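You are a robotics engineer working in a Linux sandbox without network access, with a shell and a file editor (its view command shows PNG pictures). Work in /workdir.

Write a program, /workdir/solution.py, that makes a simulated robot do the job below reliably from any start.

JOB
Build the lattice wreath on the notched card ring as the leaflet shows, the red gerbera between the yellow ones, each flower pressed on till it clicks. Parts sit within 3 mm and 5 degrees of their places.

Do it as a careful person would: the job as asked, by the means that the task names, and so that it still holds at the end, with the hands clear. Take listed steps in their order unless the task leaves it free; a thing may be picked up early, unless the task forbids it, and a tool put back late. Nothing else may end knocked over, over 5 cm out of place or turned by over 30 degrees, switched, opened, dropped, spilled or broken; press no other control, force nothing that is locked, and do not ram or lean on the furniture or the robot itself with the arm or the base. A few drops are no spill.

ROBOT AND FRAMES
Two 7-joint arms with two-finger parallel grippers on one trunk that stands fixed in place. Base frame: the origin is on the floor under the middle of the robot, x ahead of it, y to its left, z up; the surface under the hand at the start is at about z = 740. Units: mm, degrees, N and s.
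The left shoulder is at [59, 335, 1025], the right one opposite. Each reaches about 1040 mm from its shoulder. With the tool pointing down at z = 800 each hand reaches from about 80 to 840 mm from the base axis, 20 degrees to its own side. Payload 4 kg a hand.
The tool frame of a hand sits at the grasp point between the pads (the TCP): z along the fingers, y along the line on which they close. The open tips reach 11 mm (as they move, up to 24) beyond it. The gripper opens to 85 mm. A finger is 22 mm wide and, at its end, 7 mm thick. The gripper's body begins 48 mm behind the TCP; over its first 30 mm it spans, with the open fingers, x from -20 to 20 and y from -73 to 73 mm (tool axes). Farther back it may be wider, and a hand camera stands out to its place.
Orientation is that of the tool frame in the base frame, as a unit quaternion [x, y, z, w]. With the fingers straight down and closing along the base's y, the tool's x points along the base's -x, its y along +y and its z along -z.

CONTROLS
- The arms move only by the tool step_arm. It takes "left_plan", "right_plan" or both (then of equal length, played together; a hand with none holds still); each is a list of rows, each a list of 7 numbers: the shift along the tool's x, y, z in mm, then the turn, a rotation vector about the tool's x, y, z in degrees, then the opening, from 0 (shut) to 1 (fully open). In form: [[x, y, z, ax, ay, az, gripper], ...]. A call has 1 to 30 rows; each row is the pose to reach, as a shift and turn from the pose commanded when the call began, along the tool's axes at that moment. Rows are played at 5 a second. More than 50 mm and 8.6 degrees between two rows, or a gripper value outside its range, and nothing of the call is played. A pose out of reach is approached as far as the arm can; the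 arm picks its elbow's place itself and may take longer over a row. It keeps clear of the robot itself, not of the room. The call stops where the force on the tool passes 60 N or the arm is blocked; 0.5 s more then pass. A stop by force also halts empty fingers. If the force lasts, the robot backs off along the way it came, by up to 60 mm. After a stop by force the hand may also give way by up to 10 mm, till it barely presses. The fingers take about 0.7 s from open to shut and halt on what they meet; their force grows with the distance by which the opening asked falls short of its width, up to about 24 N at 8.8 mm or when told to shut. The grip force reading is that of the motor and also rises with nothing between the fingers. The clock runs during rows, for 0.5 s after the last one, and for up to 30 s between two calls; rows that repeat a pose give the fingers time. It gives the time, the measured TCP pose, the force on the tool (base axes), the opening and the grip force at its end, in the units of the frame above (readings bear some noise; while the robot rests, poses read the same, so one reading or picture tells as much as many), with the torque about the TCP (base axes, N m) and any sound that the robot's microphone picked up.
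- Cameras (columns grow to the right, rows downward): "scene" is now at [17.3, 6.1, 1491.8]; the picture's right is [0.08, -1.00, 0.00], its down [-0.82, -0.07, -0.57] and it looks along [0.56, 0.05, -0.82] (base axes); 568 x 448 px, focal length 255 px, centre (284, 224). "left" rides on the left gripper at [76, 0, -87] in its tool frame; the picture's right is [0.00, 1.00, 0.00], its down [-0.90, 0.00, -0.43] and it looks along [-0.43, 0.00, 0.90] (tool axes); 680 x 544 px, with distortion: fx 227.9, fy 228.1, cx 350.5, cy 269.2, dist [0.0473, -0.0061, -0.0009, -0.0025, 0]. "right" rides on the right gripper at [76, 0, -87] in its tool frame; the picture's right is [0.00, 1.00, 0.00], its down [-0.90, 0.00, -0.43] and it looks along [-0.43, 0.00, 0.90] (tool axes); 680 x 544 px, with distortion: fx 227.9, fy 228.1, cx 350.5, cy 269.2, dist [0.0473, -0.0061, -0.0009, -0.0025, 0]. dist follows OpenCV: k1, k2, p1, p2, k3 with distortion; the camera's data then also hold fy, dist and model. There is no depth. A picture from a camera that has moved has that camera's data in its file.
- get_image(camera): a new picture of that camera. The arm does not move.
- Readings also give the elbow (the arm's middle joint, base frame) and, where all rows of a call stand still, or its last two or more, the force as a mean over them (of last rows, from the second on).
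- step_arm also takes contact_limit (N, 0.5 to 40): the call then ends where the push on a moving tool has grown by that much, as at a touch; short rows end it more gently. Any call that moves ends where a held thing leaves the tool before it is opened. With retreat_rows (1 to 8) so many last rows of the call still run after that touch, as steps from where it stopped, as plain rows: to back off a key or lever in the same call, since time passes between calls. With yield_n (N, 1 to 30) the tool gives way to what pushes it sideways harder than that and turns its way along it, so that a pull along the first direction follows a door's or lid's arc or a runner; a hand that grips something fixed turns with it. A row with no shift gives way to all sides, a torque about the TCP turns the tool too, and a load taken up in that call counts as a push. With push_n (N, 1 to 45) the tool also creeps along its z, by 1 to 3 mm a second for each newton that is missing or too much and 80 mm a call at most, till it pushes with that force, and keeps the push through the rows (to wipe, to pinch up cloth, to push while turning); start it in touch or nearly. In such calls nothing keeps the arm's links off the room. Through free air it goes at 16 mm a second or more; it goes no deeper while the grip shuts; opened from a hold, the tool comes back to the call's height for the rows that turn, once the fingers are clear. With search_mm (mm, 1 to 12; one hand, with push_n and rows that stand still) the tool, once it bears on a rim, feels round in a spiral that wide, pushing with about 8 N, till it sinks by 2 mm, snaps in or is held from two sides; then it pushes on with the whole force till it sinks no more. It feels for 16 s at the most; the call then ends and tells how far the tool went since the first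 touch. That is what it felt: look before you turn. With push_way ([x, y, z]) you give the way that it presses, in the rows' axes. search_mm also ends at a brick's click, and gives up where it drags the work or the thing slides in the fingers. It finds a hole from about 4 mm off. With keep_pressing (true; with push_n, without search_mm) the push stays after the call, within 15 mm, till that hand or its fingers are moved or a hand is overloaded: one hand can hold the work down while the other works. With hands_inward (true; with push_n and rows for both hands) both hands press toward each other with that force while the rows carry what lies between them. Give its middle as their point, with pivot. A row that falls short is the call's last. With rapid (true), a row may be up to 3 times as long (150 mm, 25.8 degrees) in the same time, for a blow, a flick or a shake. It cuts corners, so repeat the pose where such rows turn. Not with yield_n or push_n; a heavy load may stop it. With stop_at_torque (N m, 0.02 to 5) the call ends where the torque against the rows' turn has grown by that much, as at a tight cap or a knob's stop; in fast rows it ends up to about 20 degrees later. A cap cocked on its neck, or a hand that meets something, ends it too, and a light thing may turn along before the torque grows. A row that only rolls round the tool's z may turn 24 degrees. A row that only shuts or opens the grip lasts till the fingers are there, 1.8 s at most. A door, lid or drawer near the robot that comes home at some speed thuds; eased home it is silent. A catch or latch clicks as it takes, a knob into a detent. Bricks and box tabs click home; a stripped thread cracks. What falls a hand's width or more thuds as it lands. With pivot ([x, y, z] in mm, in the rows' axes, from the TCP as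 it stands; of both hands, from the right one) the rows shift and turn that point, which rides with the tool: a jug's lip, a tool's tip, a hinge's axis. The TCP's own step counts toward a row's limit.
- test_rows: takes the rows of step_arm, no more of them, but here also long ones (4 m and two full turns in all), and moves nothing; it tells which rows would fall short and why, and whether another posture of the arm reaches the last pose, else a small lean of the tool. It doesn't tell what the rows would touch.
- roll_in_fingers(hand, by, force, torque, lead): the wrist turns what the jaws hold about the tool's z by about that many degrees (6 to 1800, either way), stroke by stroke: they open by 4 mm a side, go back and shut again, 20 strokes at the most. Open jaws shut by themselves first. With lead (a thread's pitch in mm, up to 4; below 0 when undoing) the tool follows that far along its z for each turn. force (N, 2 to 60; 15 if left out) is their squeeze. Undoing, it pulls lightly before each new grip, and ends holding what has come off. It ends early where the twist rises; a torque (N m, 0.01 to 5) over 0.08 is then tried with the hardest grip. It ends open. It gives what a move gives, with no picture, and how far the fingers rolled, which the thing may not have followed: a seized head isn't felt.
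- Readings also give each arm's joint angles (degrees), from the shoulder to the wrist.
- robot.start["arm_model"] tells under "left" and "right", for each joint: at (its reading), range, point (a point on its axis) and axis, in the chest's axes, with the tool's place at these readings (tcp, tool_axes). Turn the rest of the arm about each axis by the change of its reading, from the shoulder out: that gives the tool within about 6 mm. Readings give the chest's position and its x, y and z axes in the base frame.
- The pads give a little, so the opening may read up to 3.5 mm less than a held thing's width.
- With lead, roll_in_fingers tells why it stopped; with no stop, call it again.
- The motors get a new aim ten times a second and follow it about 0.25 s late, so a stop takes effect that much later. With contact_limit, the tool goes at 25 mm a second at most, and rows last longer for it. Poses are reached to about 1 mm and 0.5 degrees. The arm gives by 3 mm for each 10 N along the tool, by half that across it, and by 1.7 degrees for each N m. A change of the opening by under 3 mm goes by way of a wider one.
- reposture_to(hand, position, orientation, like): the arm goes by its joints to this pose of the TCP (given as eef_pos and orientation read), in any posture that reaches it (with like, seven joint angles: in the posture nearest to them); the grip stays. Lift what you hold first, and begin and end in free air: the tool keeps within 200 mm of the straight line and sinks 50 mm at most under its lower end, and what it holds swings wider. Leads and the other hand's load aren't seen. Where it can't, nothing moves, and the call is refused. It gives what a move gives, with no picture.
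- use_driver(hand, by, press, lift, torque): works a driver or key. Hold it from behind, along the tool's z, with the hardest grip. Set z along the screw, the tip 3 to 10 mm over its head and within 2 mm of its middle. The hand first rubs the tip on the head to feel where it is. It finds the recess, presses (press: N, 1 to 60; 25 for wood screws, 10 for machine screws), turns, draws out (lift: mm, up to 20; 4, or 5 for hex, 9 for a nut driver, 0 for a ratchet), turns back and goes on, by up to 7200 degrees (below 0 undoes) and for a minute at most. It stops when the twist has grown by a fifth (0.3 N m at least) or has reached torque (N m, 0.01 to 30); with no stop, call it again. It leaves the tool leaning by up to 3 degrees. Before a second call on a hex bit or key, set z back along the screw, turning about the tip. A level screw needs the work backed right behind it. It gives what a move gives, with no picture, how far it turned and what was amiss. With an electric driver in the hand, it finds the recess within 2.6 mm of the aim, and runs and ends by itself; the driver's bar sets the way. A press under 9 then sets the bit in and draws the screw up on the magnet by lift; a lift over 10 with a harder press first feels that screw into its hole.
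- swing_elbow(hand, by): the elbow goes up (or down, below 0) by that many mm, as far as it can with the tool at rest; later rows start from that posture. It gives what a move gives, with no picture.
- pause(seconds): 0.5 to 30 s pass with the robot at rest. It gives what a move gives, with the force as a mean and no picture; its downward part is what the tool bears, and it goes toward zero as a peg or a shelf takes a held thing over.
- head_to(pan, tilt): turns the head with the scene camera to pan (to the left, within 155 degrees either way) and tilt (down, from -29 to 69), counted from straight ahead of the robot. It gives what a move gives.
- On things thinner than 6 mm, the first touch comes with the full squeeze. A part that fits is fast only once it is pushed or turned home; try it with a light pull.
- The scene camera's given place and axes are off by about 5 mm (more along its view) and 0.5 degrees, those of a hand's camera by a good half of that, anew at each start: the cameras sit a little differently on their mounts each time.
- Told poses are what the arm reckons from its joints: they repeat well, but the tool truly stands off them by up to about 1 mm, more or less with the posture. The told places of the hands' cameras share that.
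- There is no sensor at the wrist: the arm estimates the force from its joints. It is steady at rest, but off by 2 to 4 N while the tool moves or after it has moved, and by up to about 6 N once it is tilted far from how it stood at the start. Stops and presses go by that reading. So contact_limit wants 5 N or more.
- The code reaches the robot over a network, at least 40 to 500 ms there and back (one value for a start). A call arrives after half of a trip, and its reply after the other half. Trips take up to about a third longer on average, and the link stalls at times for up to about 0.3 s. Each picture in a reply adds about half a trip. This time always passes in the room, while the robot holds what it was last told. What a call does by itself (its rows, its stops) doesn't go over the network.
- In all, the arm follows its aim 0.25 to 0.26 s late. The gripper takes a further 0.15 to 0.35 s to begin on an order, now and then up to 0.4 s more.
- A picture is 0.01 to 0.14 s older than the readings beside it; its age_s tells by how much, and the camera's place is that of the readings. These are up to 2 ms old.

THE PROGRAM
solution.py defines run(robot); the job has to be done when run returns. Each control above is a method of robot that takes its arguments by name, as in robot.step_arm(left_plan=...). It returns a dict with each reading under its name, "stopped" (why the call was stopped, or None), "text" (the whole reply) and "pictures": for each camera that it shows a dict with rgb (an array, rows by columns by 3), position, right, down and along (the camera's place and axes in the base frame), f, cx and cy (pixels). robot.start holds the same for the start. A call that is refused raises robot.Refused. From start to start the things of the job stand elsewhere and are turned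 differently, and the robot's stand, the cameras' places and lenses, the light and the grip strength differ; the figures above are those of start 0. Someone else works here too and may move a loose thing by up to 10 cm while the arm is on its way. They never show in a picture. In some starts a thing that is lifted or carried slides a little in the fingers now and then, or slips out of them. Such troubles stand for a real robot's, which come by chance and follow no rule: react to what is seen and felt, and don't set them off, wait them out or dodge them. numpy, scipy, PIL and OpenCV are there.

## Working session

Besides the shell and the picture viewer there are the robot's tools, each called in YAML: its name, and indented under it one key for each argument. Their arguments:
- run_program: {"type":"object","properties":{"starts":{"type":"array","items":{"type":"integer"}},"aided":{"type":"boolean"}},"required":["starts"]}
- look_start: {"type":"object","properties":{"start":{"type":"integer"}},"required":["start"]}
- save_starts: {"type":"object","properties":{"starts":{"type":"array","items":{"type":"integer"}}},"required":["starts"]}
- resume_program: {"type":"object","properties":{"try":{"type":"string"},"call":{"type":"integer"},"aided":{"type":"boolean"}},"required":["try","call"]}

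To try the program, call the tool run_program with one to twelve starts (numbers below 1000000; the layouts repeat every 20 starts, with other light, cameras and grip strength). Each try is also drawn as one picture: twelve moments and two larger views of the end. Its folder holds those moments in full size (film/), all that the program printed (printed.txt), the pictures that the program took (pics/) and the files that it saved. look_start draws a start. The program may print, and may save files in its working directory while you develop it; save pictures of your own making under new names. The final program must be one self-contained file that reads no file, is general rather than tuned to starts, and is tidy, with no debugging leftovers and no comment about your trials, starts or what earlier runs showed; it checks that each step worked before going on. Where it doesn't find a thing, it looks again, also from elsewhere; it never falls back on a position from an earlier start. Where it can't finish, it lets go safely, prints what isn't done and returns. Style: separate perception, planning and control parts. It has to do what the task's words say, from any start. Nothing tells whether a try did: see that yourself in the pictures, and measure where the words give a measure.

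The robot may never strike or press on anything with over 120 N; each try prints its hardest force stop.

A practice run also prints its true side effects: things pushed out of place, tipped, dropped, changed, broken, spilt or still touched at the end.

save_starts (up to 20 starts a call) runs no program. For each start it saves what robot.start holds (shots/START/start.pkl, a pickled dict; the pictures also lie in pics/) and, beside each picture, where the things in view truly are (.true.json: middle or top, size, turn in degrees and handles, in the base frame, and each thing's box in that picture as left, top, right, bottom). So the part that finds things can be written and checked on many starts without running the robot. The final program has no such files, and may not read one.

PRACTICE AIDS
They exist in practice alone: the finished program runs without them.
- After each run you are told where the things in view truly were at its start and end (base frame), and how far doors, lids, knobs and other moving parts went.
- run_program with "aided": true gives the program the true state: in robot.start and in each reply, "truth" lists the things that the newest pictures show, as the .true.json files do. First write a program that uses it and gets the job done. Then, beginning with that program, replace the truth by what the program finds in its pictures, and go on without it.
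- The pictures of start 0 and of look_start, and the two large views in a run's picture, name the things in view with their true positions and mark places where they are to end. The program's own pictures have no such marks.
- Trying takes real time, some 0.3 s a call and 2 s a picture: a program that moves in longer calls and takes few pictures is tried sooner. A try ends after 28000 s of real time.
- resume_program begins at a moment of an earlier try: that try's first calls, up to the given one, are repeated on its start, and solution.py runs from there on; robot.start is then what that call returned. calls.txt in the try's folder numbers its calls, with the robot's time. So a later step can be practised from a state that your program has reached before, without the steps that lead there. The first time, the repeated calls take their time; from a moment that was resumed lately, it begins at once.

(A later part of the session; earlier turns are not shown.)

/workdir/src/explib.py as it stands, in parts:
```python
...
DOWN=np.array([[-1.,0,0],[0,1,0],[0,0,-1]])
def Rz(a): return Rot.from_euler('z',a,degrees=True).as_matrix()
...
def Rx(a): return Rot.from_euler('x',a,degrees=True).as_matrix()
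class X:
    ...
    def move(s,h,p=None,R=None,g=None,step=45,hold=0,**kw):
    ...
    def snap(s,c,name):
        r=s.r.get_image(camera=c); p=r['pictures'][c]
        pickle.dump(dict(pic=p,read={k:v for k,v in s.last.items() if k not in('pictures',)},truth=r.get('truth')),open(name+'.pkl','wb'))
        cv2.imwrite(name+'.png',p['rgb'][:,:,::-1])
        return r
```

```bash
cd /workdir; ls runs/003_start0 runs/003_start0/pics; cut -c1-300 runs/003_start0/printed.txt | head -80; cat runs/003_start0/calls.txt | cut -c1-200 | head
```

```text
runs/003_start0:
calls.txt
film
film.png
leaf0.pkl
leaf0.png
leaf1.pkl
leaf1.png
leaf2.pkl
leaf2.png
leaf3.pkl
leaf3.png
leaf4.pkl
leaf4.png
leaf5.pkl
leaf5.png
leaf6.pkl
leaf6.png
pics
printed.txt
solution.py
top0.pkl
top0.png
top1.pkl
top1.png
top2.pkl
top2.png
top3.pkl
top3.png
top4.pkl
top4.png
top5.pkl
top5.png
top6.pkl
top6.png

runs/003_start0/pics:
000_left.json
000_left.png
000_right.json
000_right.png
000_scene.json
000_scene.png
003_left.json
003_left.png
006_left.json
006_left.png
008_left.json
008_left.png
010_left.json
010_left.png
013_left.json
013_left.png
015_left.json
015_left.png
017_left.json
017_left.png
021_left.json
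021_left.png
023_left.json
023_left.png
026_left.json
026_left.png
028_left.json
028_left.png
030_left.json
030_left.png
033_left.json
033_left.png
035_left.json
035_left.png
left to [ 725.   100.  1019.3] at [725.4, 100.6, 1019.7] F [-1.2, 0.3, 0.0] w 85.1 0.1 stop None t 2.5 [] {}
clock: 2.5
left_eef_pos: [725.4, 100.6, 1019.7]
left_orientation: [0.0, 0.887, 0.001, 0.461]
left_wrist_force: [-1.2, 0.3, 0.0]
left_torque: [-0.19, -0.17, -0.15]
left_gripper_width: 85.1
left_finger_force: 0.1
left_joint angles: [41.6, 31.9, 19.0, 95.5, 73.6, 15.0, 83.8]
left_elbow: [231.2, 186.1, 1381.1]
right_eef_pos: [438.4, -140.1, 1046.7]
right_orientation: [-0.001, 1.0, 0.0, 0.001]
right_wrist_force: [0.9, -0.2, -1.1]
right_torque: [0.09, 0.1, -0.07]
right_gripper_width: 85.1
right_finger_force: 0.0
right_joint angles: [-0.3, 20.2, -38.0, 86.3, 12.7, 77.8, 141.4]
right_elbow: [201.0, -336.8, 1421.0]
left joints allow a turn about the tool's z of: [90.0, -360.0]
chest position: [-0.1, 0.2, 1024.8]
chest axes: [[1.0, 0.0, 0.0], [0.0, 1.0, -0.0001], [0.0, 0.0001, 1.0]]
head pan, tilt: [4.8, 55.5]
right to [ 400. -350. 1000.] at [399.0, -350.9, 999.9] F [0.7, -0.1, 0.0] w 85.1 0.0 stop None t 4.4 [] {}
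taken dict_keys(['stopped', 'text', 'taken', 'truth', 'pictures'])
left to [ 835.4  230.  1018.8] at [835.5, 228.4, 1017.6] F [-0.4, -1.1, -0.9] w 85.1 0.0 stop None t 6.8 [] {}
left to [ 835.4  100.  1018.8] at [835.4, 103.0, 1019.4] F [-2.2, -0.3, 0.5] w 85.1 0.0 stop None t 9.1 [] {}
left to [ 835.4  -20.  1018.8] at [835.3, -19.5, 1018.3] F [-1.8, -0.4, -0.4] w 85.1 0.1 stop None t 10.6 [] {}
left to [762.  -20.  897.3] at [761.4, -20.6, 897.7] F [-2.3, 0.1, 0.0] w 85.1 0.1 stop None t 12.4 [] {}
left to [762.  100.  897.3] at [761.9, 98.0, 897.2] F [-1.5, 0.3, 0.2] w 85.1 0.1 stop None t 15.3 [] {}
left to [762.  230.  897.3] at [762.4, 230.2, 896.9] F [-2.4, -0.2, -0.3] w 85.1 0.0 stop None t 16.7 [] {}
left to [500. 230. 950.] at [499.7, 229.8, 950.8] F [-0.2, 0.7, -0.7] w 85.1 0.0 stop None t 19.4 [] {}
left to [480. 377. 850.] at [479.6, 376.9, 850.3] F [0.4, 0.9, -0.5] w 85.1 0.0 stop None t 21.0 [] {}
[{'name': 'notched card ring', 'centre': [397.0, 50.0, 766.0], 'size': [288.0, 288.0, 53.0], 'yaw': -90.0, 'tilt': 0, 'foot_top_z': [740.0, 793.0]}, {'name': 'long lattice stick', 'centre': [365.0, -127.0, 757.0], 'size': [264.0, 7.0, 7.0], 'yaw': 1.0, 'tilt': 0, 'foot_top_z': [753.0, 760.0]}, {'nam
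left to [560. 377. 800.] at [559.5, 378.1, 800.9] F [-0.3, 0.5, -1.2] w 85.1 0.0 stop None t 23.2 [] {}
[{'name': 'notched card ring', 'centre': [397.0, 50.0, 766.0], 'size': [288.0, 288.0, 53.0], 'yaw': -90.0, 'tilt': 0, 'foot_top_z': [740.0, 793.0]}, {'name': 'long lattice stick', 'centre': [365.0, -127.0, 757.0], 'size': [264.0, 7.0, 7.0], 'yaw': 1.0, 'tilt': 0, 'foot_top_z': [753.0, 760.0]}, {'nam
left to [400. 377. 800.] at [400.5, 375.8, 799.7] F [0.6, 1.2, -0.2] w 85.1 0.0 stop None t 25.6 [] {}
[{'name': 'notched card ring', 'centre': [397.0, 50.0, 766.0], 'size': [288.0, 288.0, 53.0], 'yaw': -90.0, 'tilt': 0, 'foot_top_z': [740.0, 793.0]}, {'name': 'long lattice stick', 'centre': [365.0, -127.0, 757.0], 'size': [264.0, 7.0, 7.0], 'yaw': 1.0, 'tilt': 0, 'foot_top_z': [753.0, 760.0]}, {'nam
left to [470.  50. 860.] at [470.4, 50.0, 859.5] F [0.6, 1.2, -1.5] w 85.1 0.0 stop None t 28.0 [] {}
[{'name': 'notched card ring', 'centre': [397.0, 50.0, 766.0], 'size': [288.0, 288.0, 53.0], 'yaw': -90.0, 'tilt': 0, 'foot_top_z': [740.0, 793.0]}, {'name': 'long lattice stick', 'centre': [365.0, -127.0, 757.0], 'size': [264.0, 7.0, 7.0], 'yaw': 1.0, 'tilt': 0, 'foot_top_z': [753.0, 760.0]}, {'nam
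left to [560.  50. 815.] at [561.2, 50.0, 815.5] F [-0.4, 0.3, -0.5] w 85.1 0.0 stop None t 29.5 [] {}
[{'name': 'notched card ring', 'centre': [397.0, 50.0, 766.0], 'size': [288.0, 288.0, 53.0], 'yaw': -90.0, 'tilt': 0, 'foot_top_z': [740.0, 793.0]}, {'name': 'long lattice stick', 'centre': [365.0, -127.0, 757.0], 'size': [264.0, 7.0, 7.0], 'yaw': 1.0, 'tilt': 0, 'foot_top_z': [753.0, 760.0]}, {'nam
left to [380.  80. 815.] at [379.7, 81.5, 815.1] F [0.2, 0.0, -0.4] w 85.1 0.1 stop None t 31.4 [] {}
[{'name': 'notched card ring', 'centre': [397.0, 50.0, 766.0], 'size': [288.0, 288.0, 53.0], 'yaw': -90.0, 'tilt': 0, 'foot_top_z': [740.0, 793.0]}, {'name': 'long lattice stick', 'centre': [365.0, -127.0, 757.0], 'size': [264.0, 7.0, 7.0], 'yaw': 1.0, 'tilt': 0, 'foot_top_z': [753.0, 760.0]}, {'nam
left to [660. 145. 800.] at [660.1, 144.2, 798.2] F [-0.5, 1.2, -0.4] w 85.1 0.1 stop None t 34.4 [] {}
[{'name': 'notched card ring', 'centre': [397.0, 50.0, 766.0], 'size': [288.0, 288.0, 53.0], 'yaw': -90.0, 'tilt': 0, 'foot_top_z': [740.0, 793.0]}, {'name': 'long lattice stick', 'centre': [365.0, -127.0, 757.0], 'size': [264.0, 7.0, 7.0], 'yaw': 1.0, 'tilt': 0, 'foot_top_z': [753.0, 760.0]}, {'nam
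left to [500. 230. 950.] at [500.6, 230.7, 948.9] F [-0.3, 0.3, -1.3] w 85.1 0.0 stop None t 37.2 [] {}
1 2.5 s step_arm
2 4.4 s step_arm
3 4.5 s get_image
4 6.8 s step_arm
5 7.0 s get_image
6 9.1 s step_arm
7 9.3 s get_image
8 10.6 s step_arm
9 10.7 s get_image
10 12.4 s step_arm
```

View /workdir/runs/003_start0/film.png

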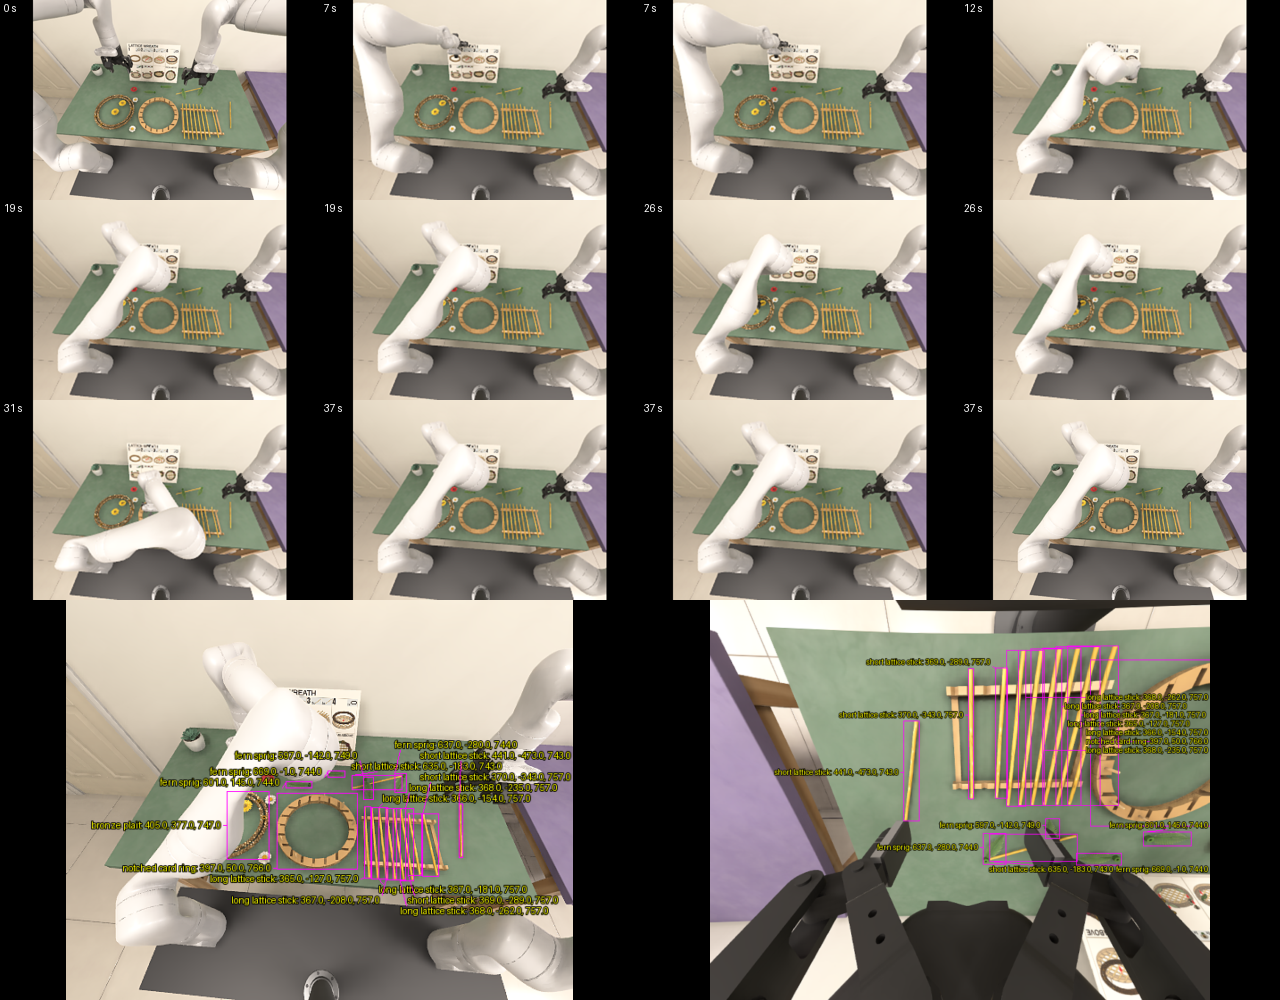

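```bash
cd /workdir; python3 -c "
import cv2,numpy as np
d='runs/003_start0/'
im=cv2.imread(d+'leaf0.png')[::-1,::-1]
cv2.imwrite('tmp/a.png',cv2.resize(im[120:,60:620],None,fx=2.2,fy=2.2,interpolation=cv2.INTER_CUBIC))
ims=[cv2.imread(d+f'leaf{i}.png')[::-1,::-1][140:] for i in (1,3,6,4)]
cv2.imwrite('tmp/b.png',np.vstack([np.hstack(ims[:2]),np.hstack(ims[2:])]))
"
```

```text
(no output)
```

View /workdir/tmp/a.png

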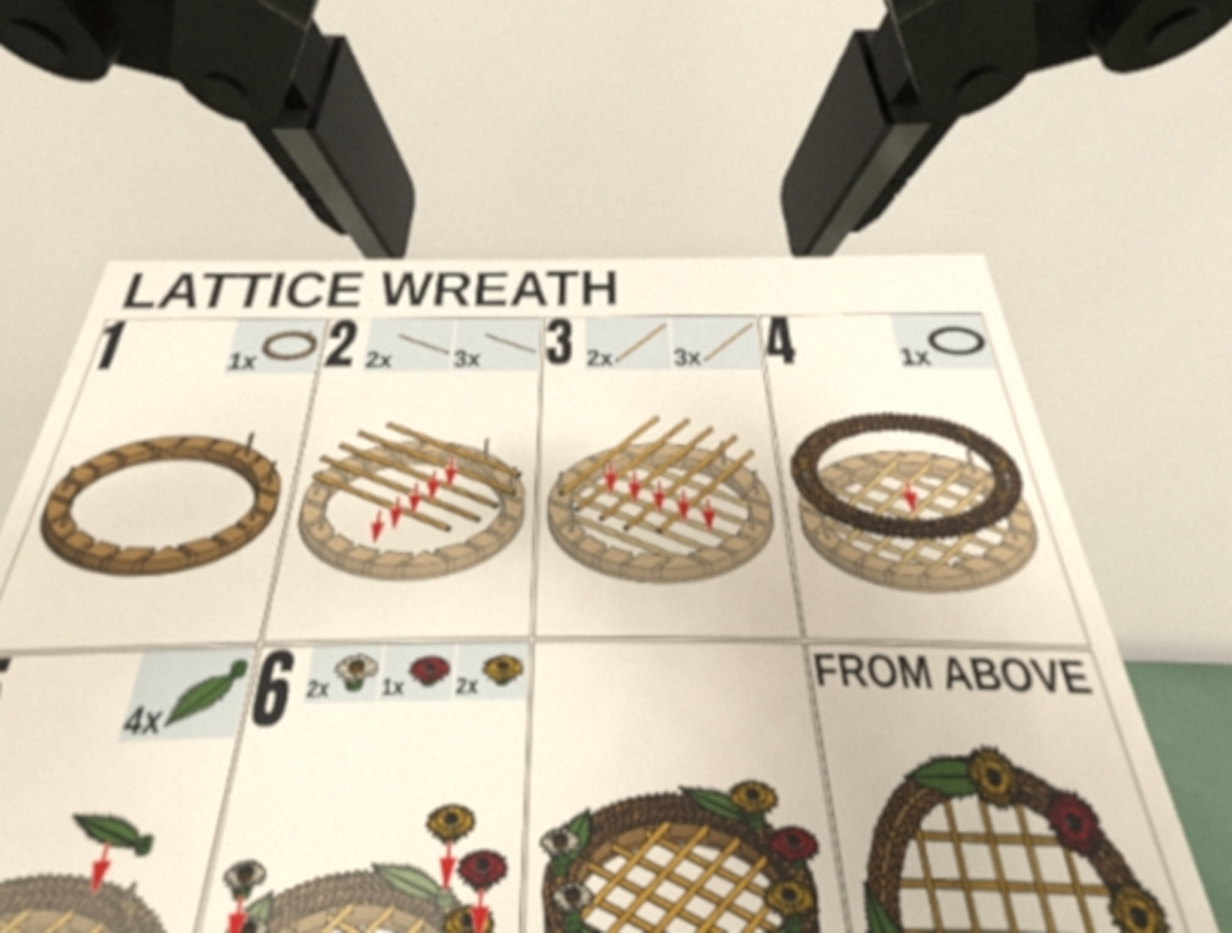

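View /workdir/tmp/b.png

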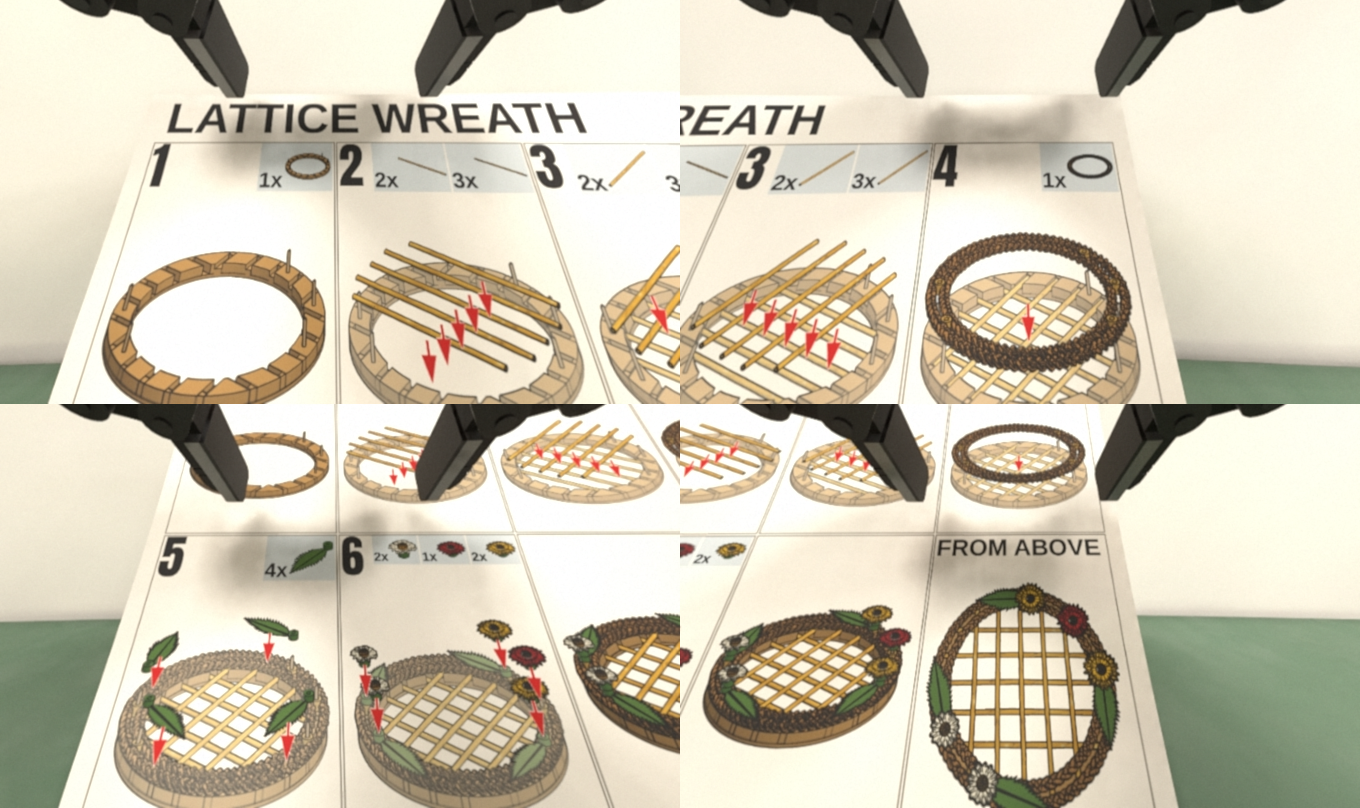

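```bash
cd /workdir; cat > tmp/cam.py <<'EOF'
import numpy as np, cv2, pickle
def proj(p,P):
    P=np.asarray(P,float); d=P-p['position']
    z=d@p['along']; x=d@p['right']/z; y=d@p['down']/z
    k=p.get('dist')
    if k is not None:
        r2=x*x+y*y; s=1+k[0]*r2+k[1]*r2*r2+k[4]*r2**3
        x,y=x*s+2*k[2]*x*y+k[3]*(r2+2*x*x), y*s+k[2]*(r2+2*y*y)+2*k[3]*x*y
        x=np.where((r2>4)|(z<=0),-99,x)
    return np.stack([p['cx']+p['f']*x,p['cy']+p.get('fy',p['f'])*y],-1)
def ray(p,uv):
    uv=np.asarray(uv,float).reshape(-1,1,2)
    K=np.array([[p['f'],0,p['cx']],[0,p.get('fy',p['f']),p['cy']],[0,0,1]])
    n=cv2.undistortPointsIter(uv,K,np.array(p.get('dist',np.zeros(5)),float),None,None,(3,50,1e-9)).reshape(-1,2)
    return n[:,:1]*p['right']+n[:,1:]*p['down']+p['along']
def onz(p,uv,z):
    r=ray(p,uv); return p['position']+r*((z-p['position'][2])/r[:,2:])
def tri(obs):
    A=np.zeros((3,3));b=np.zeros(3)
    for p,uv in obs:
        r=ray(p,uv)[0]; r/=np.linalg.norm(r); M=np.eye(3)-np.outer(r,r); A+=M;b+=M@p['position']
    X=np.linalg.solve(A,b)
    return X,[ (proj(p,X)-uv).round(1) for p,uv in obs]
def plane(p,o,eu,ev,w,h,s):
    u,v=np.meshgrid((np.arange(int(w*s))/s-w/2),(np.arange(int(h*s))/s-h/2))
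    P=np.array(o)+u[...,None]*np.array(eu)+v[...,None]*np.array(ev)
    m=proj(p,P).astype(np.float32)
    return cv2.remap(p['rgb'],m[...,0],m[...,1],cv2.INTER_CUBIC)
def ortho(p,c,w,h,s): return plane(p,c,[0,-1,0],[-1,0,0],w,h,s)
def load(f): return pickle.load(open(f,'rb'))['pic']
def save(f,im): cv2.imwrite(f,np.ascontiguousarray(im[:,:,::-1]) if im.ndim==3 else im)
def loadpic(f):
    import json
    p=json.load(open(f[:-4]+'.json'))
    for k in('position','right','down','along','dist'):
        if k in p:p[k]=np.array(p[k],float)
    p['rgb']=cv2.imread(f)[:,:,::-1].copy(); return p
EOF
cd tmp; python3 -c "
from cam import *
d='../runs/003_start0/'
L=[load(d+f'leaf{i}.pkl') for i in range(7)]
f=lambda x,y:(679-x,543-(y+140))
a,e=tri([(L[1],f(151,143)),(L[0],(679-(60+105/2.2),543-(120+319/2.2)))]);print(a,e)
b,e=tri([(L[6],f(337,535-404)),(L[0],(679-(60+261/2.2),543-(120+641/2.2)))]);print(b,e)
c,e=tri([(L[4],f(937-680,535-404)),(L[0],(679-(60+803/2.2),543-(120+640/2.2)))]);print(c,e)
n=np.cross(b-a,c-a);n/=np.linalg.norm(n);eu=(c-b)/np.linalg.norm(c-b);ev=np.cross(n,eu); ev*=-np.sign(ev[2]);print(n,eu,ev)
w=np.linalg.norm(c-b)/2
i1=plane(L[4],c+eu*w/2+ev*80,eu,ev,w,140,6)
i2=plane(L[6],b-eu*w/2+ev*80,eu,ev,w,140,6)
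save('a.png',np.hstack([i1,i2]))
ims=[cv2.imread(d+f'top{i}.png')[::-1,::-1][170:] for i in (0,1,2,3,4,5)]
cv2.imwrite('b.png',np.vstack([np.hstack(ims[:2]),np.hstack(ims[2:4]),np.hstack(ims[4:])]))
"
```

```text
[859.91185989 335.87470329 975.44765755] [array([ 0.1, -0.1]), array([-0. ,  0.1])]
[784.17427432 225.26263558 862.9837224 ] [array([-0.4, -0.5]), array([0.3, 0.4])]
[781.10932341  21.66312556 864.7786078 ] [array([ 0.4, -0.5]), array([-0.2,  0.4])]
[-0.8371779   0.01742189  0.54665312] [-0.01505153 -0.99984787  0.00881442] [-0.54672352  0.00084873 -0.83731277]
```

View /workdir/tmp/a.png

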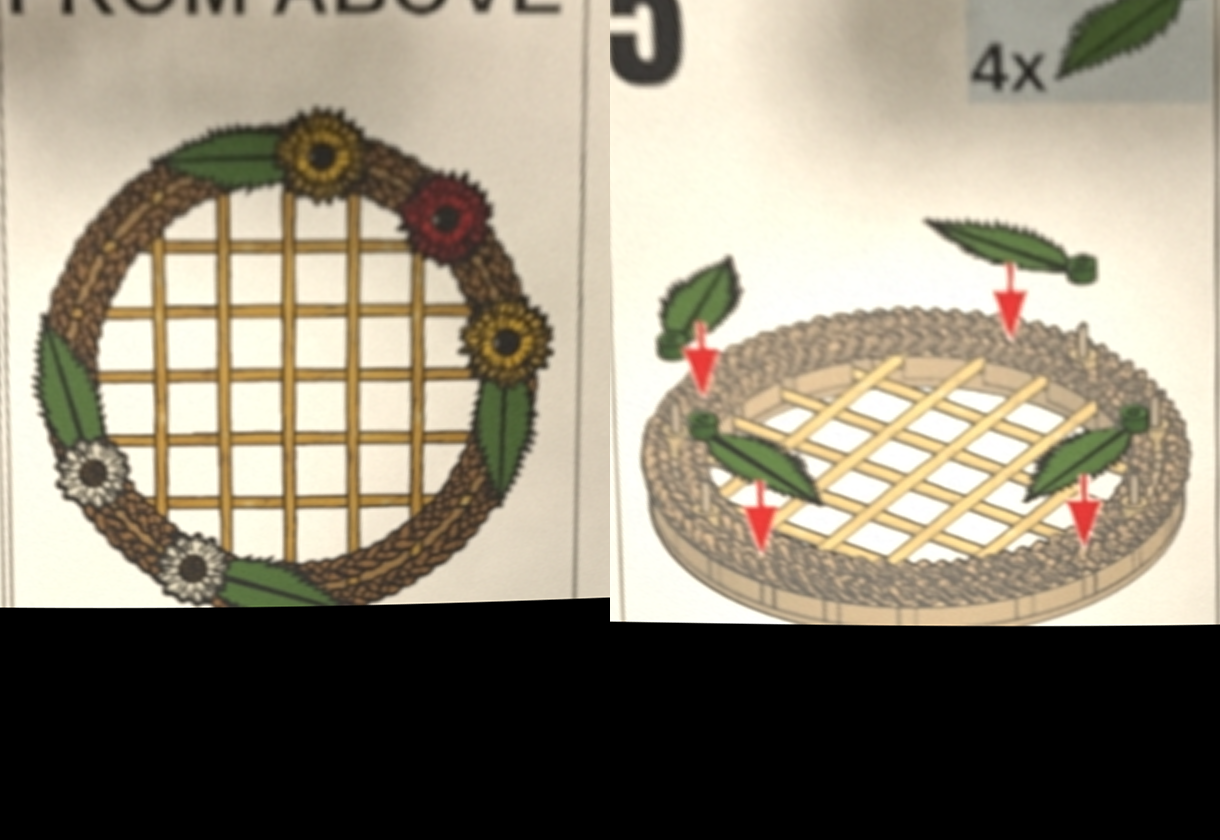

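View /workdir/tmp/b.png

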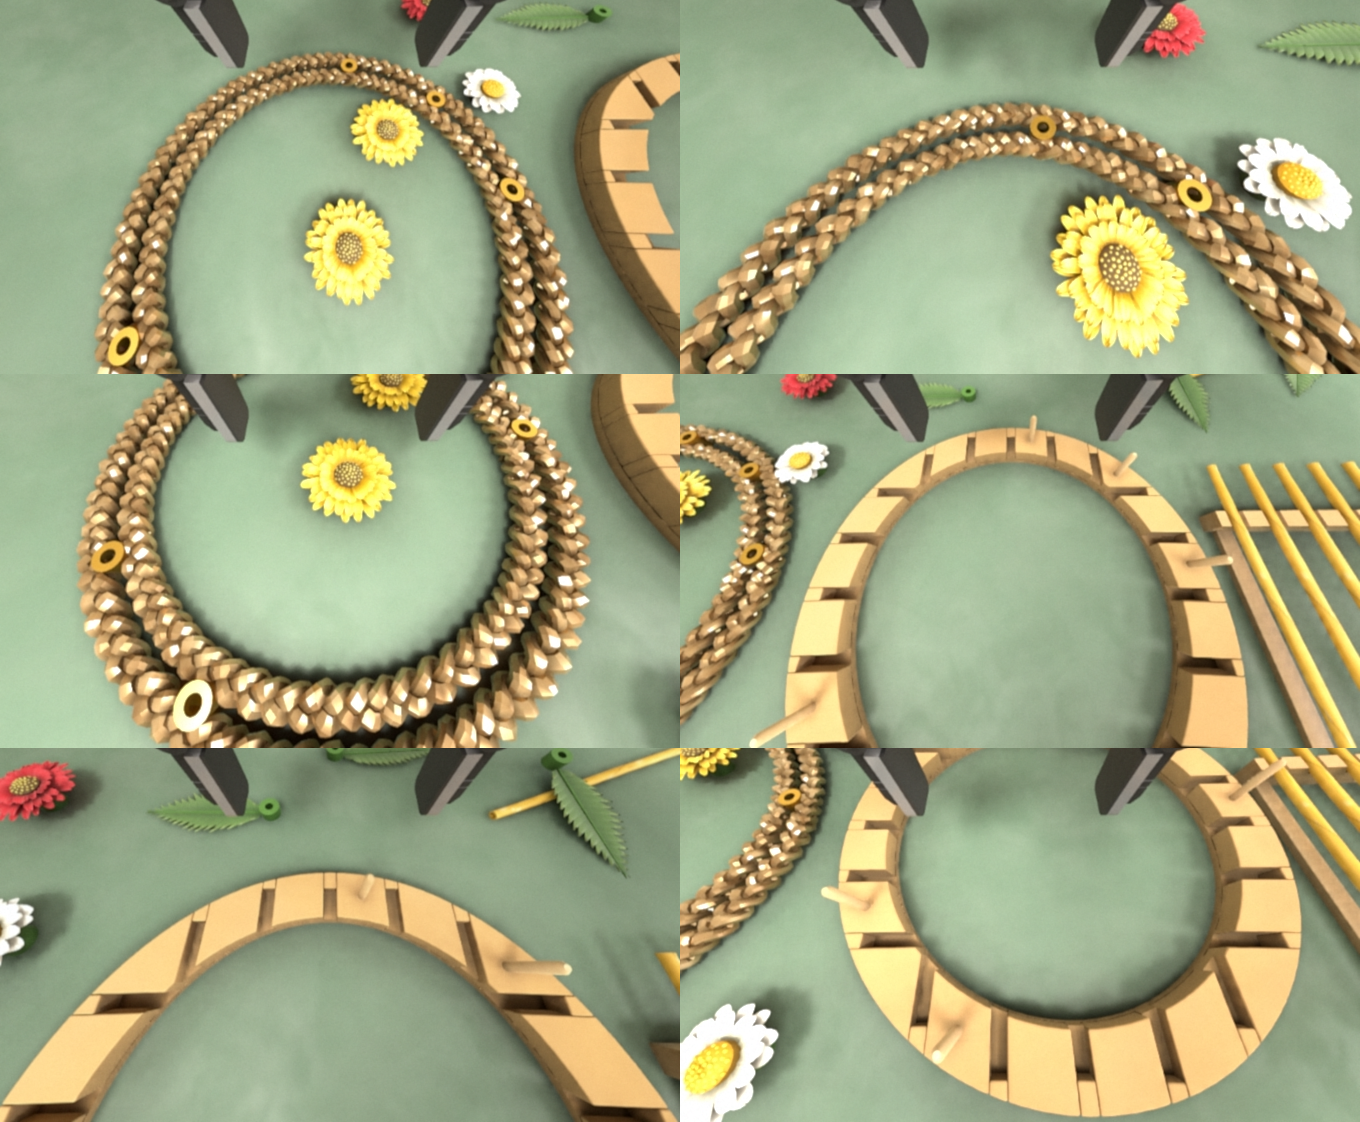

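```bash
cd /workdir/tmp; python3 -c "
from cam import *
d='../runs/003_start0/'
T=[load(d+f'top{i}.pkl') for i in range(7)]
def f(i,x,y):
    x-=680*(i%2); y-=374*(i//2); return T[i],(679-x,543-(y+170))
print('peg tops',tri([f(3,1034,419),f(4,370,878)]),tri([f(3,1133,456),f(4,566,968)]),tri([f(3,1228,561),f(5,1279,763)]),tri([f(3,755,742),f(5,828,892)]),sep='\n')
print('peg base',tri([f(3,1031,438),f(4,364,895)]),tri([f(3,1119,473),f(4,506,965)]),tri([f(3,1189,563),f(5,1233,796)]),tri([f(3,812,707),f(5,866,903)]),sep='\n')
print('eyelets',tri([f(0,349,64),f(1,1043,127)]),tri([f(0,436,99),f(1,1194,195)]),tri([f(0,512,189),f(2,524,427)]),tri([f(0,123,346),f(2,107,557)]),sep='\n')
print('flowers',tri([f(0,349,248),f(2,348,475)]),tri([f(0,388,129),f(1,1121,268)]),tri([f(0,493,88),f(1,1299,180)]),sep='\n')
a=ortho(T[3],[397,50,760],310,310,2.3);b=ortho(T[5],[397,50,760],310,310,2.3)
save('a.png',np.hstack([a,b]))
a=ortho(T[4],[497,50,760],280,110,5);b=ortho(T[5],[310,50,760],280,130,5)
save('b.png',np.vstack([a,b]))
"
```

```text
peg tops
(array([523.70976832,  28.70752472, 791.62856597]), [array([ 0.4, -0.1]), array([-0.7,  0.1])])
(array([485.332321  , -44.53591521, 795.21327663]), [array([-0.5,  0.3]), array([ 1. , -0.3])])
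(array([411.98233901, -79.69355559, 796.46325485]), [array([3.3, 1.1]), array([-3.8,  0.2])])
(array([334.20967458, 164.53902365, 796.29953589]), [array([-0.3,  0.1]), array([0.3, 0. ])])
peg base
(array([521.36787414,  28.8123536 , 767.48444086]), [array([-0.,  0.]), array([ 0., -0.])])
(array([486.39020673, -46.74695057, 762.05355755]), [array([ 1.9, -0.9]), array([-3.6,  0.7])])
(array([412.96940687, -79.94660403, 765.82454547]), [array([1.1, 0.4]), array([-1.3, -0. ])])
(array([335.64332949, 162.4776703 , 768.06236883]), [array([ 1.8, -0.3]), array([-1.6, -0.2])])
eyelets
(array([528.98120009, 357.5104017 , 760.32700281]), [array([ 0., -0.]), array([-0.1,  0. ])])
(array([493.45969006, 283.4219281 , 758.37858188]), [array([-0.1,  0. ]), array([ 0.1, -0.1])])
(array([421.19009543, 247.69345869, 761.0370596 ]), [array([0.6, 0.1]), array([-0.6,  0. ])])
(array([340.6073184 , 490.74559002, 758.85302831]), [array([-0.7,  0.4]), array([ 0.7, -0.2])])
flowers
(array([384.53586449, 363.9332097 , 764.96911659]), [array([0.2, 0. ]), array([-0.3, -0. ])])
(array([463.46735419, 329.63170907, 765.47579104]), [array([-0.1,  0. ]), array([ 0.2, -0. ])])
(array([500.73888268, 237.72536623, 765.05280695]), [array([-0.4,  0.3]), array([ 0.8, -0.4])])
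```

View /workdir/tmp/a.png

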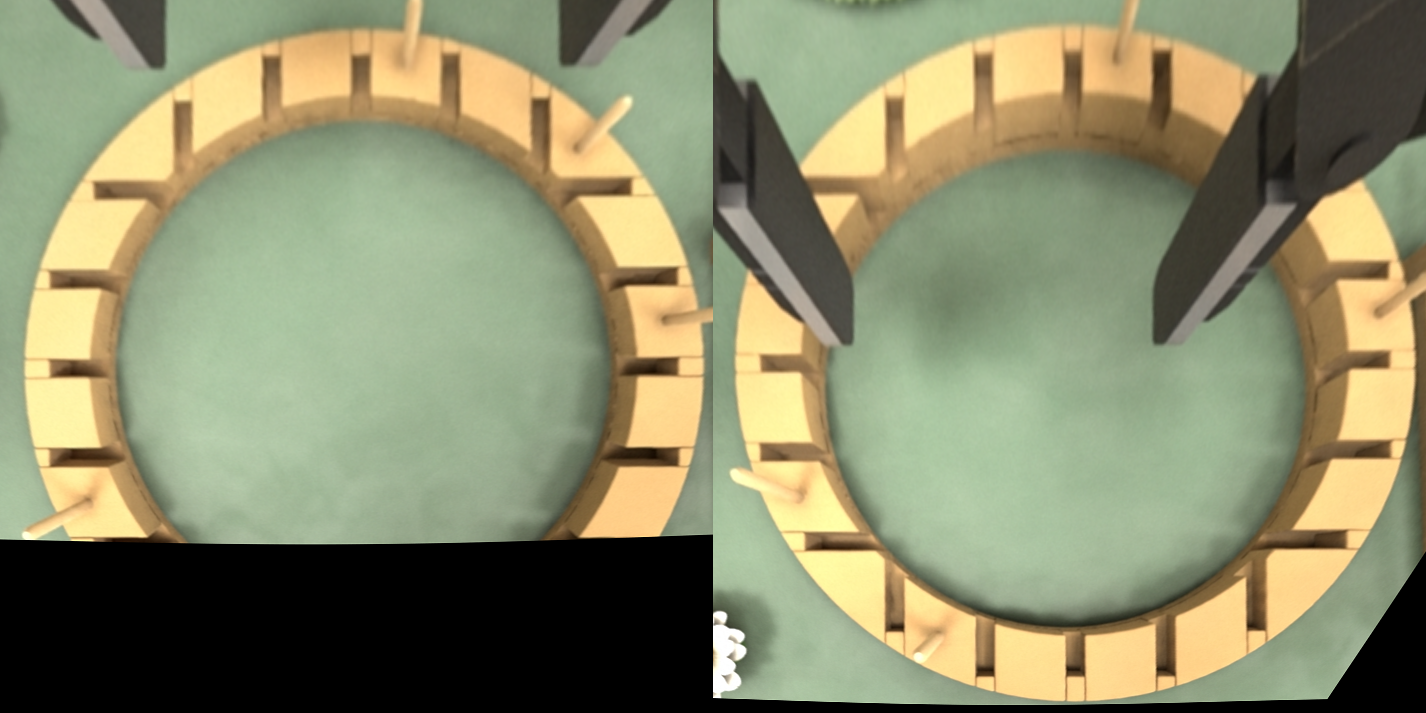

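View /workdir/tmp/b.png

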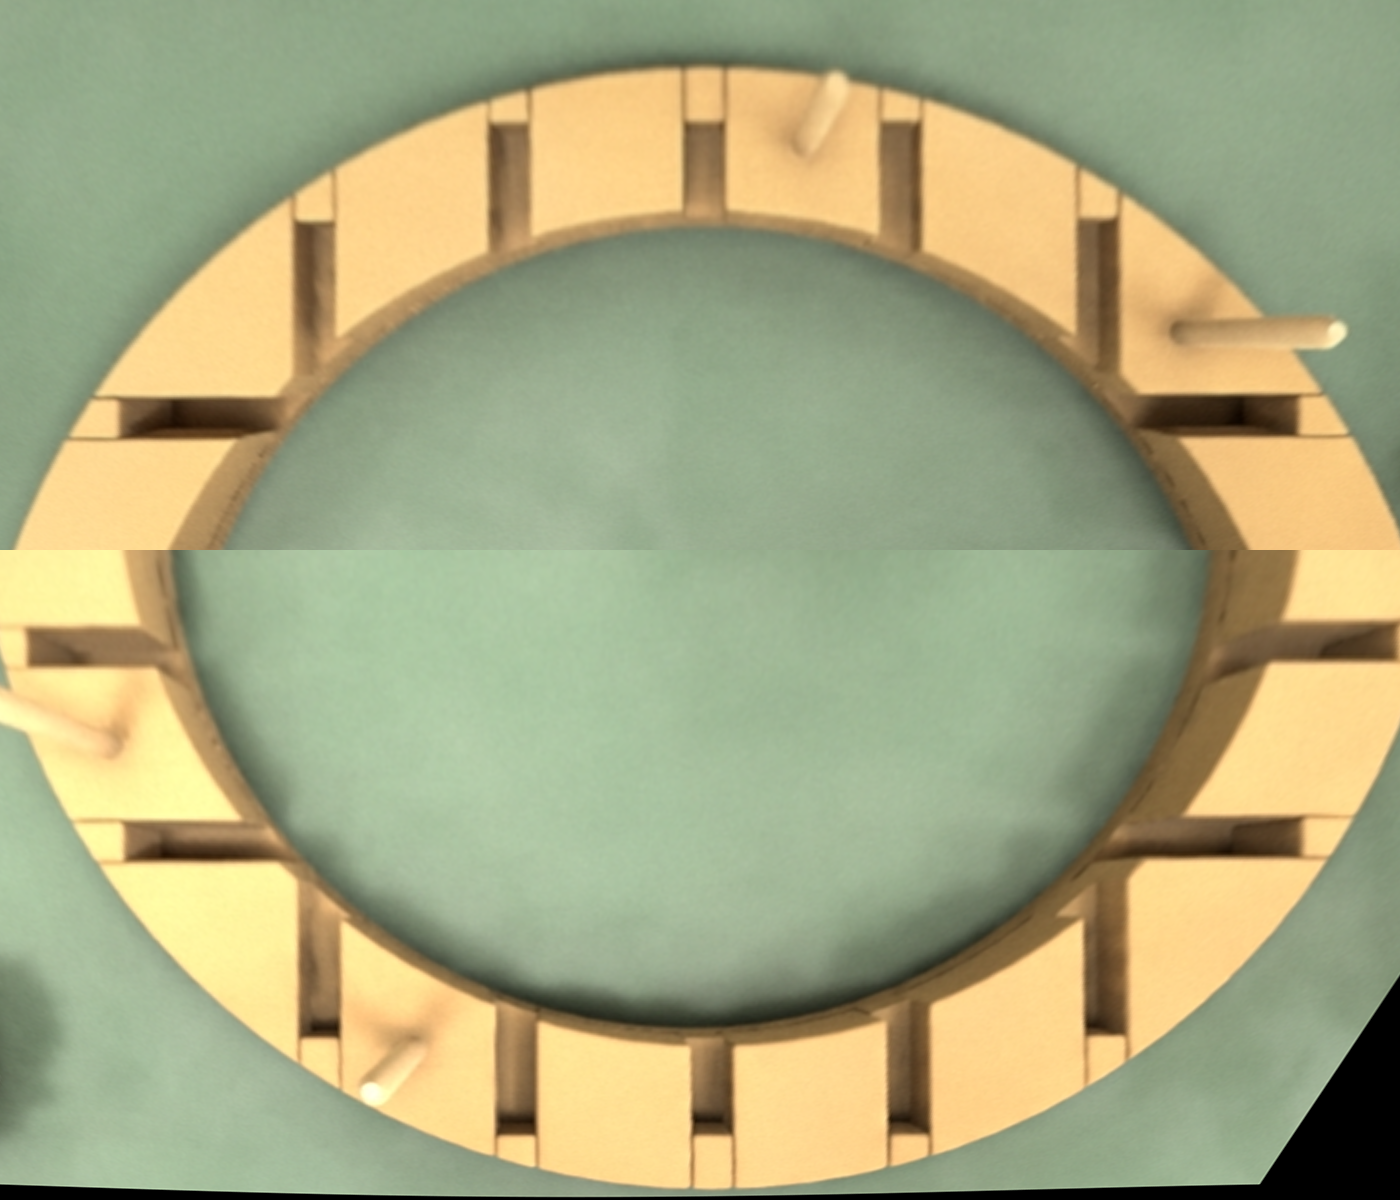

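```bash
cd /workdir; python3 -c "
import pickle,numpy as np
from scipy.spatial.transform import Rotation as Rot
np.set_printoptions(suppress=True,precision=4,linewidth=200)
A=[]
for s in range(20):
    d=pickle.load(open(f'shots/{s}/start.pkl','rb'))
    for h in('left','right'):
        p=d['pictures'][h];R=Rot.from_quat(d[h+'_orientation']).as_matrix()
        a=np.r_[R.T@(p['position']-d[h+'_eef_pos']),R.T@p['right'],R.T@p['along']];A.append(a)
        if s<5: print(s,h,a.round(3),p['f'],p['fy'],p['cx'],p['cy'],p['dist'],p['rgb'].shape)
    if s<5: print(d['pictures']['scene']['f'],d['pictures']['scene']['rgb'].shape)
A=np.array(A);print(A[::2].mean(0),A[1::2].mean(0),A.std(0))
"
cat src/explib.py > solution.py; cat >> solution.py <<'EOF'
def tr(r):
    print([(t['name'],t['centre'],t['size'],t['yaw'],t['tilt'],t['foot_top_z'],{k:v for k,v in t.items() if k not in('name','centre','size','yaw','tilt','foot_top_z')}) for t in r['truth'] if 'stick' not in t['name']])
def run(robot):
    x=X(robot)
    c=np.array([397,50,760.])
    x.move('left',[450,380,1000],DOWN)
    for h,yaws in(('right',[(0,900,30),(45,860,30),(90,900,30),(90,820,-30),(0,820,-30),(-45,860,30),(-90,900,30)]),('left',[(0,900,30),(45,860,30),(90,900,30),(0,820,-30),(-45,860,30),(-90,900,30),(-90,820,-30)])):
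        for i,(a,z,o) in enumerate(yaws):
            p=c+Rz(a)@np.array([o,0,0]);p[2]=z
            L=x.move(h,p,Rz(a)@DOWN,hold=2); print(L[h+'_joint angles'],L[h+'_elbow'],[l for l in L['text'].split('\n') if 'allow' in l]); x.snap(h,f'cal_{h}{i}')
        x.move(h,[400,380*(1 if h=='left' else -1),950],DOWN)
    robot.head_to(pan=120,tilt=0); robot.get_image(camera='scene')
    x.move('right',[450,-150,1050],Rx(90)@DOWN@Rz(0)); 
    x.move('left',[420,330,850],DOWN,hold=2)
    for k in range(12):
        x.last=robot.step_arm(left_plan=[[0.3 if k<6 else -0.3,0.3 if k<6 else -0.3,0,0,0,0,1]]); print(x.last['left_eef_pos'],x.last['left_orientation'],x.last['clock'])
    for k in range(3):
        x.last=robot.pause(seconds=0.5); print(x.last['left_eef_pos'])
    tr(x.snap('right','r0'))
    tr(x.snap('left','f0'))
    x.move('left',[384.5,364,790],DOWN,g=0.85,hold=2); tr(x.snap('left','f1'))
EOF
```

```text
0 left [ 75.626  -0.226 -86.852   0.001   1.      0.     -0.43    0.      0.903] 227.9 228.1 350.5 269.2 [ 0.0473 -0.0061 -0.0009 -0.0025  0.    ] (544, 680, 3)
0 right [ 76.354  -0.247 -86.906  -0.      1.      0.     -0.429  -0.001   0.903] 227.9 228.1 350.5 269.2 [ 0.0473 -0.0061 -0.0009 -0.0025  0.    ] (544, 680, 3)
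254.6 (448, 568, 3)
1 left [ 76.326  -0.353 -86.853  -0.001   1.      0.001  -0.43   -0.002   0.903] 227.9 228.1 350.5 269.2 [ 0.0473 -0.0061 -0.0009 -0.0025  0.    ] (544, 680, 3)
1 right [ 76.326  -0.3   -87.053  -0.001   1.      0.     -0.429  -0.      0.903] 227.9 228.1 350.5 269.2 [ 0.0473 -0.0061 -0.0009 -0.0025  0.    ] (544, 680, 3)
214.9 (448, 568, 3)
2 left [ 77.073  -0.773 -86.645   0.001   1.     -0.001  -0.431   0.001   0.902] 227.9 228.1 350.5 269.2 [ 0.0473 -0.0061 -0.0009 -0.0025  0.    ] (544, 680, 3)
2 right [ 76.7     0.053 -86.9     0.001   1.      0.001  -0.431  -0.001   0.902] 227.9 228.1 350.5 269.2 [ 0.0473 -0.0061 -0.0009 -0.0025  0.    ] (544, 680, 3)
214.5 (448, 568, 3)
3 left [ 75.7     0.251 -86.7    -0.      1.     -0.     -0.429   0.      0.903] 227.9 228.1 350.5 269.2 [ 0.0473 -0.0061 -0.0009 -0.0025  0.    ] (544, 680, 3)
3 right [ 76.074   0.    -86.748  -0.      1.     -0.     -0.43    0.      0.903] 227.9 228.1 350.5 269.2 [ 0.0473 -0.0061 -0.0009 -0.0025  0.    ] (544, 680, 3)
245.5 (448, 568, 3)
4 left [ 76.801  -0.346 -86.6    -0.001   1.      0.002  -0.429  -0.002   0.903] 227.9 228.1 350.5 269.2 [ 0.0473 -0.0061 -0.0009 -0.0025  0.    ] (544, 680, 3)
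4 right [ 76.326   0.153 -86.953  -0.001   1.      0.     -0.429  -0.001   0.903] 227.9 228.1 350.5 269.2 [ 0.0473 -0.0061 -0.0009 -0.0025  0.    ] (544, 680, 3)
293.9 (448, 568, 3)
[ 76.3226   0.0816 -86.6799  -0.0001   1.       0.0003  -0.4303  -0.0003   0.9027] [ 76.2997   0.0519 -86.869   -0.0001   1.       0.0004  -0.4299  -0.0004   0.9029] [0.472  0.364  0.1724 0.001  0.     0.0008 0.001  0.0009 0.0005]
```

run_program:
  starts: [0]
  aided: true

```text
start 0: the program ran to its end; ended at 67 s after 54 calls; force stops 0; side effects: none; picture: runs/004_start0/film.png
truly, at the start (base frame, mm): notched card ring middle [397.0, 50.0, 766.0], turned -90.0 degrees; long lattice stick middle [365.0, -127.0, 757.0], turned 1.0 degrees; long lattice stick middle [366.0, -154.0, 757.0], turned 1.0 degrees; long lattice stick middle [367.0, -181.0, 757.0], turned 1.0 degrees; short lattice stick middle [369.0, -289.0, 757.0], turned 1.0 degrees; short lattice stick middle [635.0, -183.0, 743.0], turned 111.0 degrees; long lattice stick middle [367.0, -208.0, 757.0], turned 1.0 degrees; long lattice stick middle [368.0, -235.0, 757.0], turned 1.0 degrees; long lattice stick middle [368.0, -262.0, 757.0], turned 1.0 degrees; short lattice stick middle [370.0, -343.0, 757.0], turned 1.0 degrees; short lattice stick middle [441.0, -473.0, 743.0], turned 166.0 degrees; bronze plait middle [405.0, 377.0, 747.0], turned -89.0 degrees; fern sprig middle [601.0, 145.0, 744.0], turned 90.0 degrees; fern sprig middle [669.0, -1.0, 744.0], turned -87.0 degrees; fern sprig middle [597.0, -142.0, 749.0], turned -169.0 degrees; fern sprig middle [637.0, -280.0, 744.0], turned 153.0 degrees
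truly, at the end (base frame, mm): notched card ring middle [397.0, 50.0, 766.0], turned -90.0 degrees; short lattice stick middle [635.0, -183.0, 743.0], turned 111.0 degrees; bronze plait middle [405.0, 377.0, 747.0], turned -89.0 degrees; fern sprig middle [601.0, 145.0, 744.0], turned 90.0 degrees; fern sprig middle [669.0, -1.0, 744.0], turned -87.0 degrees; fern sprig middle [597.0, -142.0, 749.0], turned -169.0 degrees; yellow gerbera head middle [468.0, 333.0, 751.0], turned -81.0 degrees; red gerbera head middle [609.0, 273.0, 751.0], turned -94.0 degrees; yellow gerbera head middle [389.0, 367.0, 751.0], turned -89.0 degrees; white daisy head middle [272.0, 213.0, 751.0], turned -90.0 degrees; white daisy head middle [505.0, 241.0, 751.0], turned -69.0 degrees
5.0, 22.0], -81.0, 0, [740.0, 762.0], {}), ('red gerbera head', [609.0, 273.0, 751.0], [55.0, 55.0, 22.0], -94.0, 0, [740.0, 762.0], {}), ('yellow gerbera head', [389.0, 367.0, 751.0], [55.0, 55.0, 22.0], -89.0, 0, [740.0, 762.0], {}), ('white daisy head', [272.0, 213.0, 751.0], [44.0, 44.0, 22.0], -90.0, 0, [740.0, 762.0], {}), ('white daisy head', [505.0, 241.0, 751.0], [44.0, 44.0, 22.0], -69.0, 0, [740.0, 762.0], {})]
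[('notched card ring', [397.0, 50.0, 766.0], [288.0, 288.0, 53.0], -90.0, 0, [740.0, 793.0], {}), ('bronze plait', [405.0, 377.0, 747.0], [293.0, 293.0, 14.0], -89.0, 0, [740.0, 754.0], {}), ('fern sprig', [601.0, 145.0, 744.0], [109.0, 40.0, 9.0], 90.0, 0, [740.0, 749.0], {}), ('fern sprig', [669.0, -1.0, 744.0], [109.0, 40.0, 9.0], -87.0, 0, [740.0, 749.0], {}), ('fern sprig', [597.0, -142.0, 749.0], [109.0, 40.0, 9.0], -169.0, 7, [738.0, 760.0], {}), ('yellow gerbera head', [468.0, 333.0, 751.0], [55.0, 55.0, 22.0], -81.0, 0, [740.0, 762.0], {}), ('red gerbera head', [609.0, 273.0, 751.0], [55.0, 55.0, 22.0], -94.0, 0, [740.0, 762.0], {}), ('yellow gerbera head', [389.0, 367.0, 751.0], [55.0, 55.0, 22.0], -89.0, 0, [740.0, 762.0], {}), ('white daisy head', [272.0, 213.0, 751.0], [44.0, 44.0, 22.0], -90.0, 0, [740.0, 762.0], {}), ('white daisy head', [505.0, 241.0, 751.0], [44.0, 44.0, 22.0], -69.0, 0, [740.0, 762.0], {}), ('leaflet', [814.0, 126.0, 873.0], [420.0, 193.0, 265.0], -90.0, 0, [740.0, 1005.0], {})]
left to [384.5 364.  790. ] at [384.8, 364.5, 790.2] F [0.0, 0.3, -0.6] w 72.4 0.0 stop None t 66.7 [] {}
[('notched card ring', [397.0, 50.0, 766.0], [288.0, 288.0, 53.0], -90.0, 0, [740.0, 793.0], {}), ('bronze plait', [405.0, 377.0, 747.0], [293.0, 293.0, 14.0], -89.0, 0, [740.0, 754.0], {}), ('fern sprig', [601.0, 145.0, 744.0], [109.0, 40.0, 9.0], 90.0, 0, [740.0, 749.0], {}), ('fern sprig', [669.0, -1.0, 744.0], [109.0, 40.0, 9.0], -87.0, 0, [740.0, 749.0], {}), ('fern sprig', [597.0, -142.0, 749.0], [109.0, 40.0, 9.0], -169.0, 7, [738.0, 760.0], {}), ('yellow gerbera head', [468.0, 333.0, 751.0], [55.0, 55.0, 22.0], -81.0, 0, [740.0, 762.0], {}), ('red gerbera head', [609.0, 273.0, 751.0], [55.0, 55.0, 22.0], -94.0, 0, [740.0, 762.0], {}), ('yellow gerbera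 head', [389.0, 367.0, 751.0], [55.0, 55.0, 22.0], -89.0, 0, [740.0, 762.0], {}), ('white daisy head', [272.0, 213.0, 751.0], [44.0, 44.0, 22.0], -90.0, 0, [740.0, 762.0], {}), ('white daisy head', [505.0, 241.0, 751.0], [44.0, 44.0, 22.0], -69.0, 0, [740.0, 762.0], {})]
```

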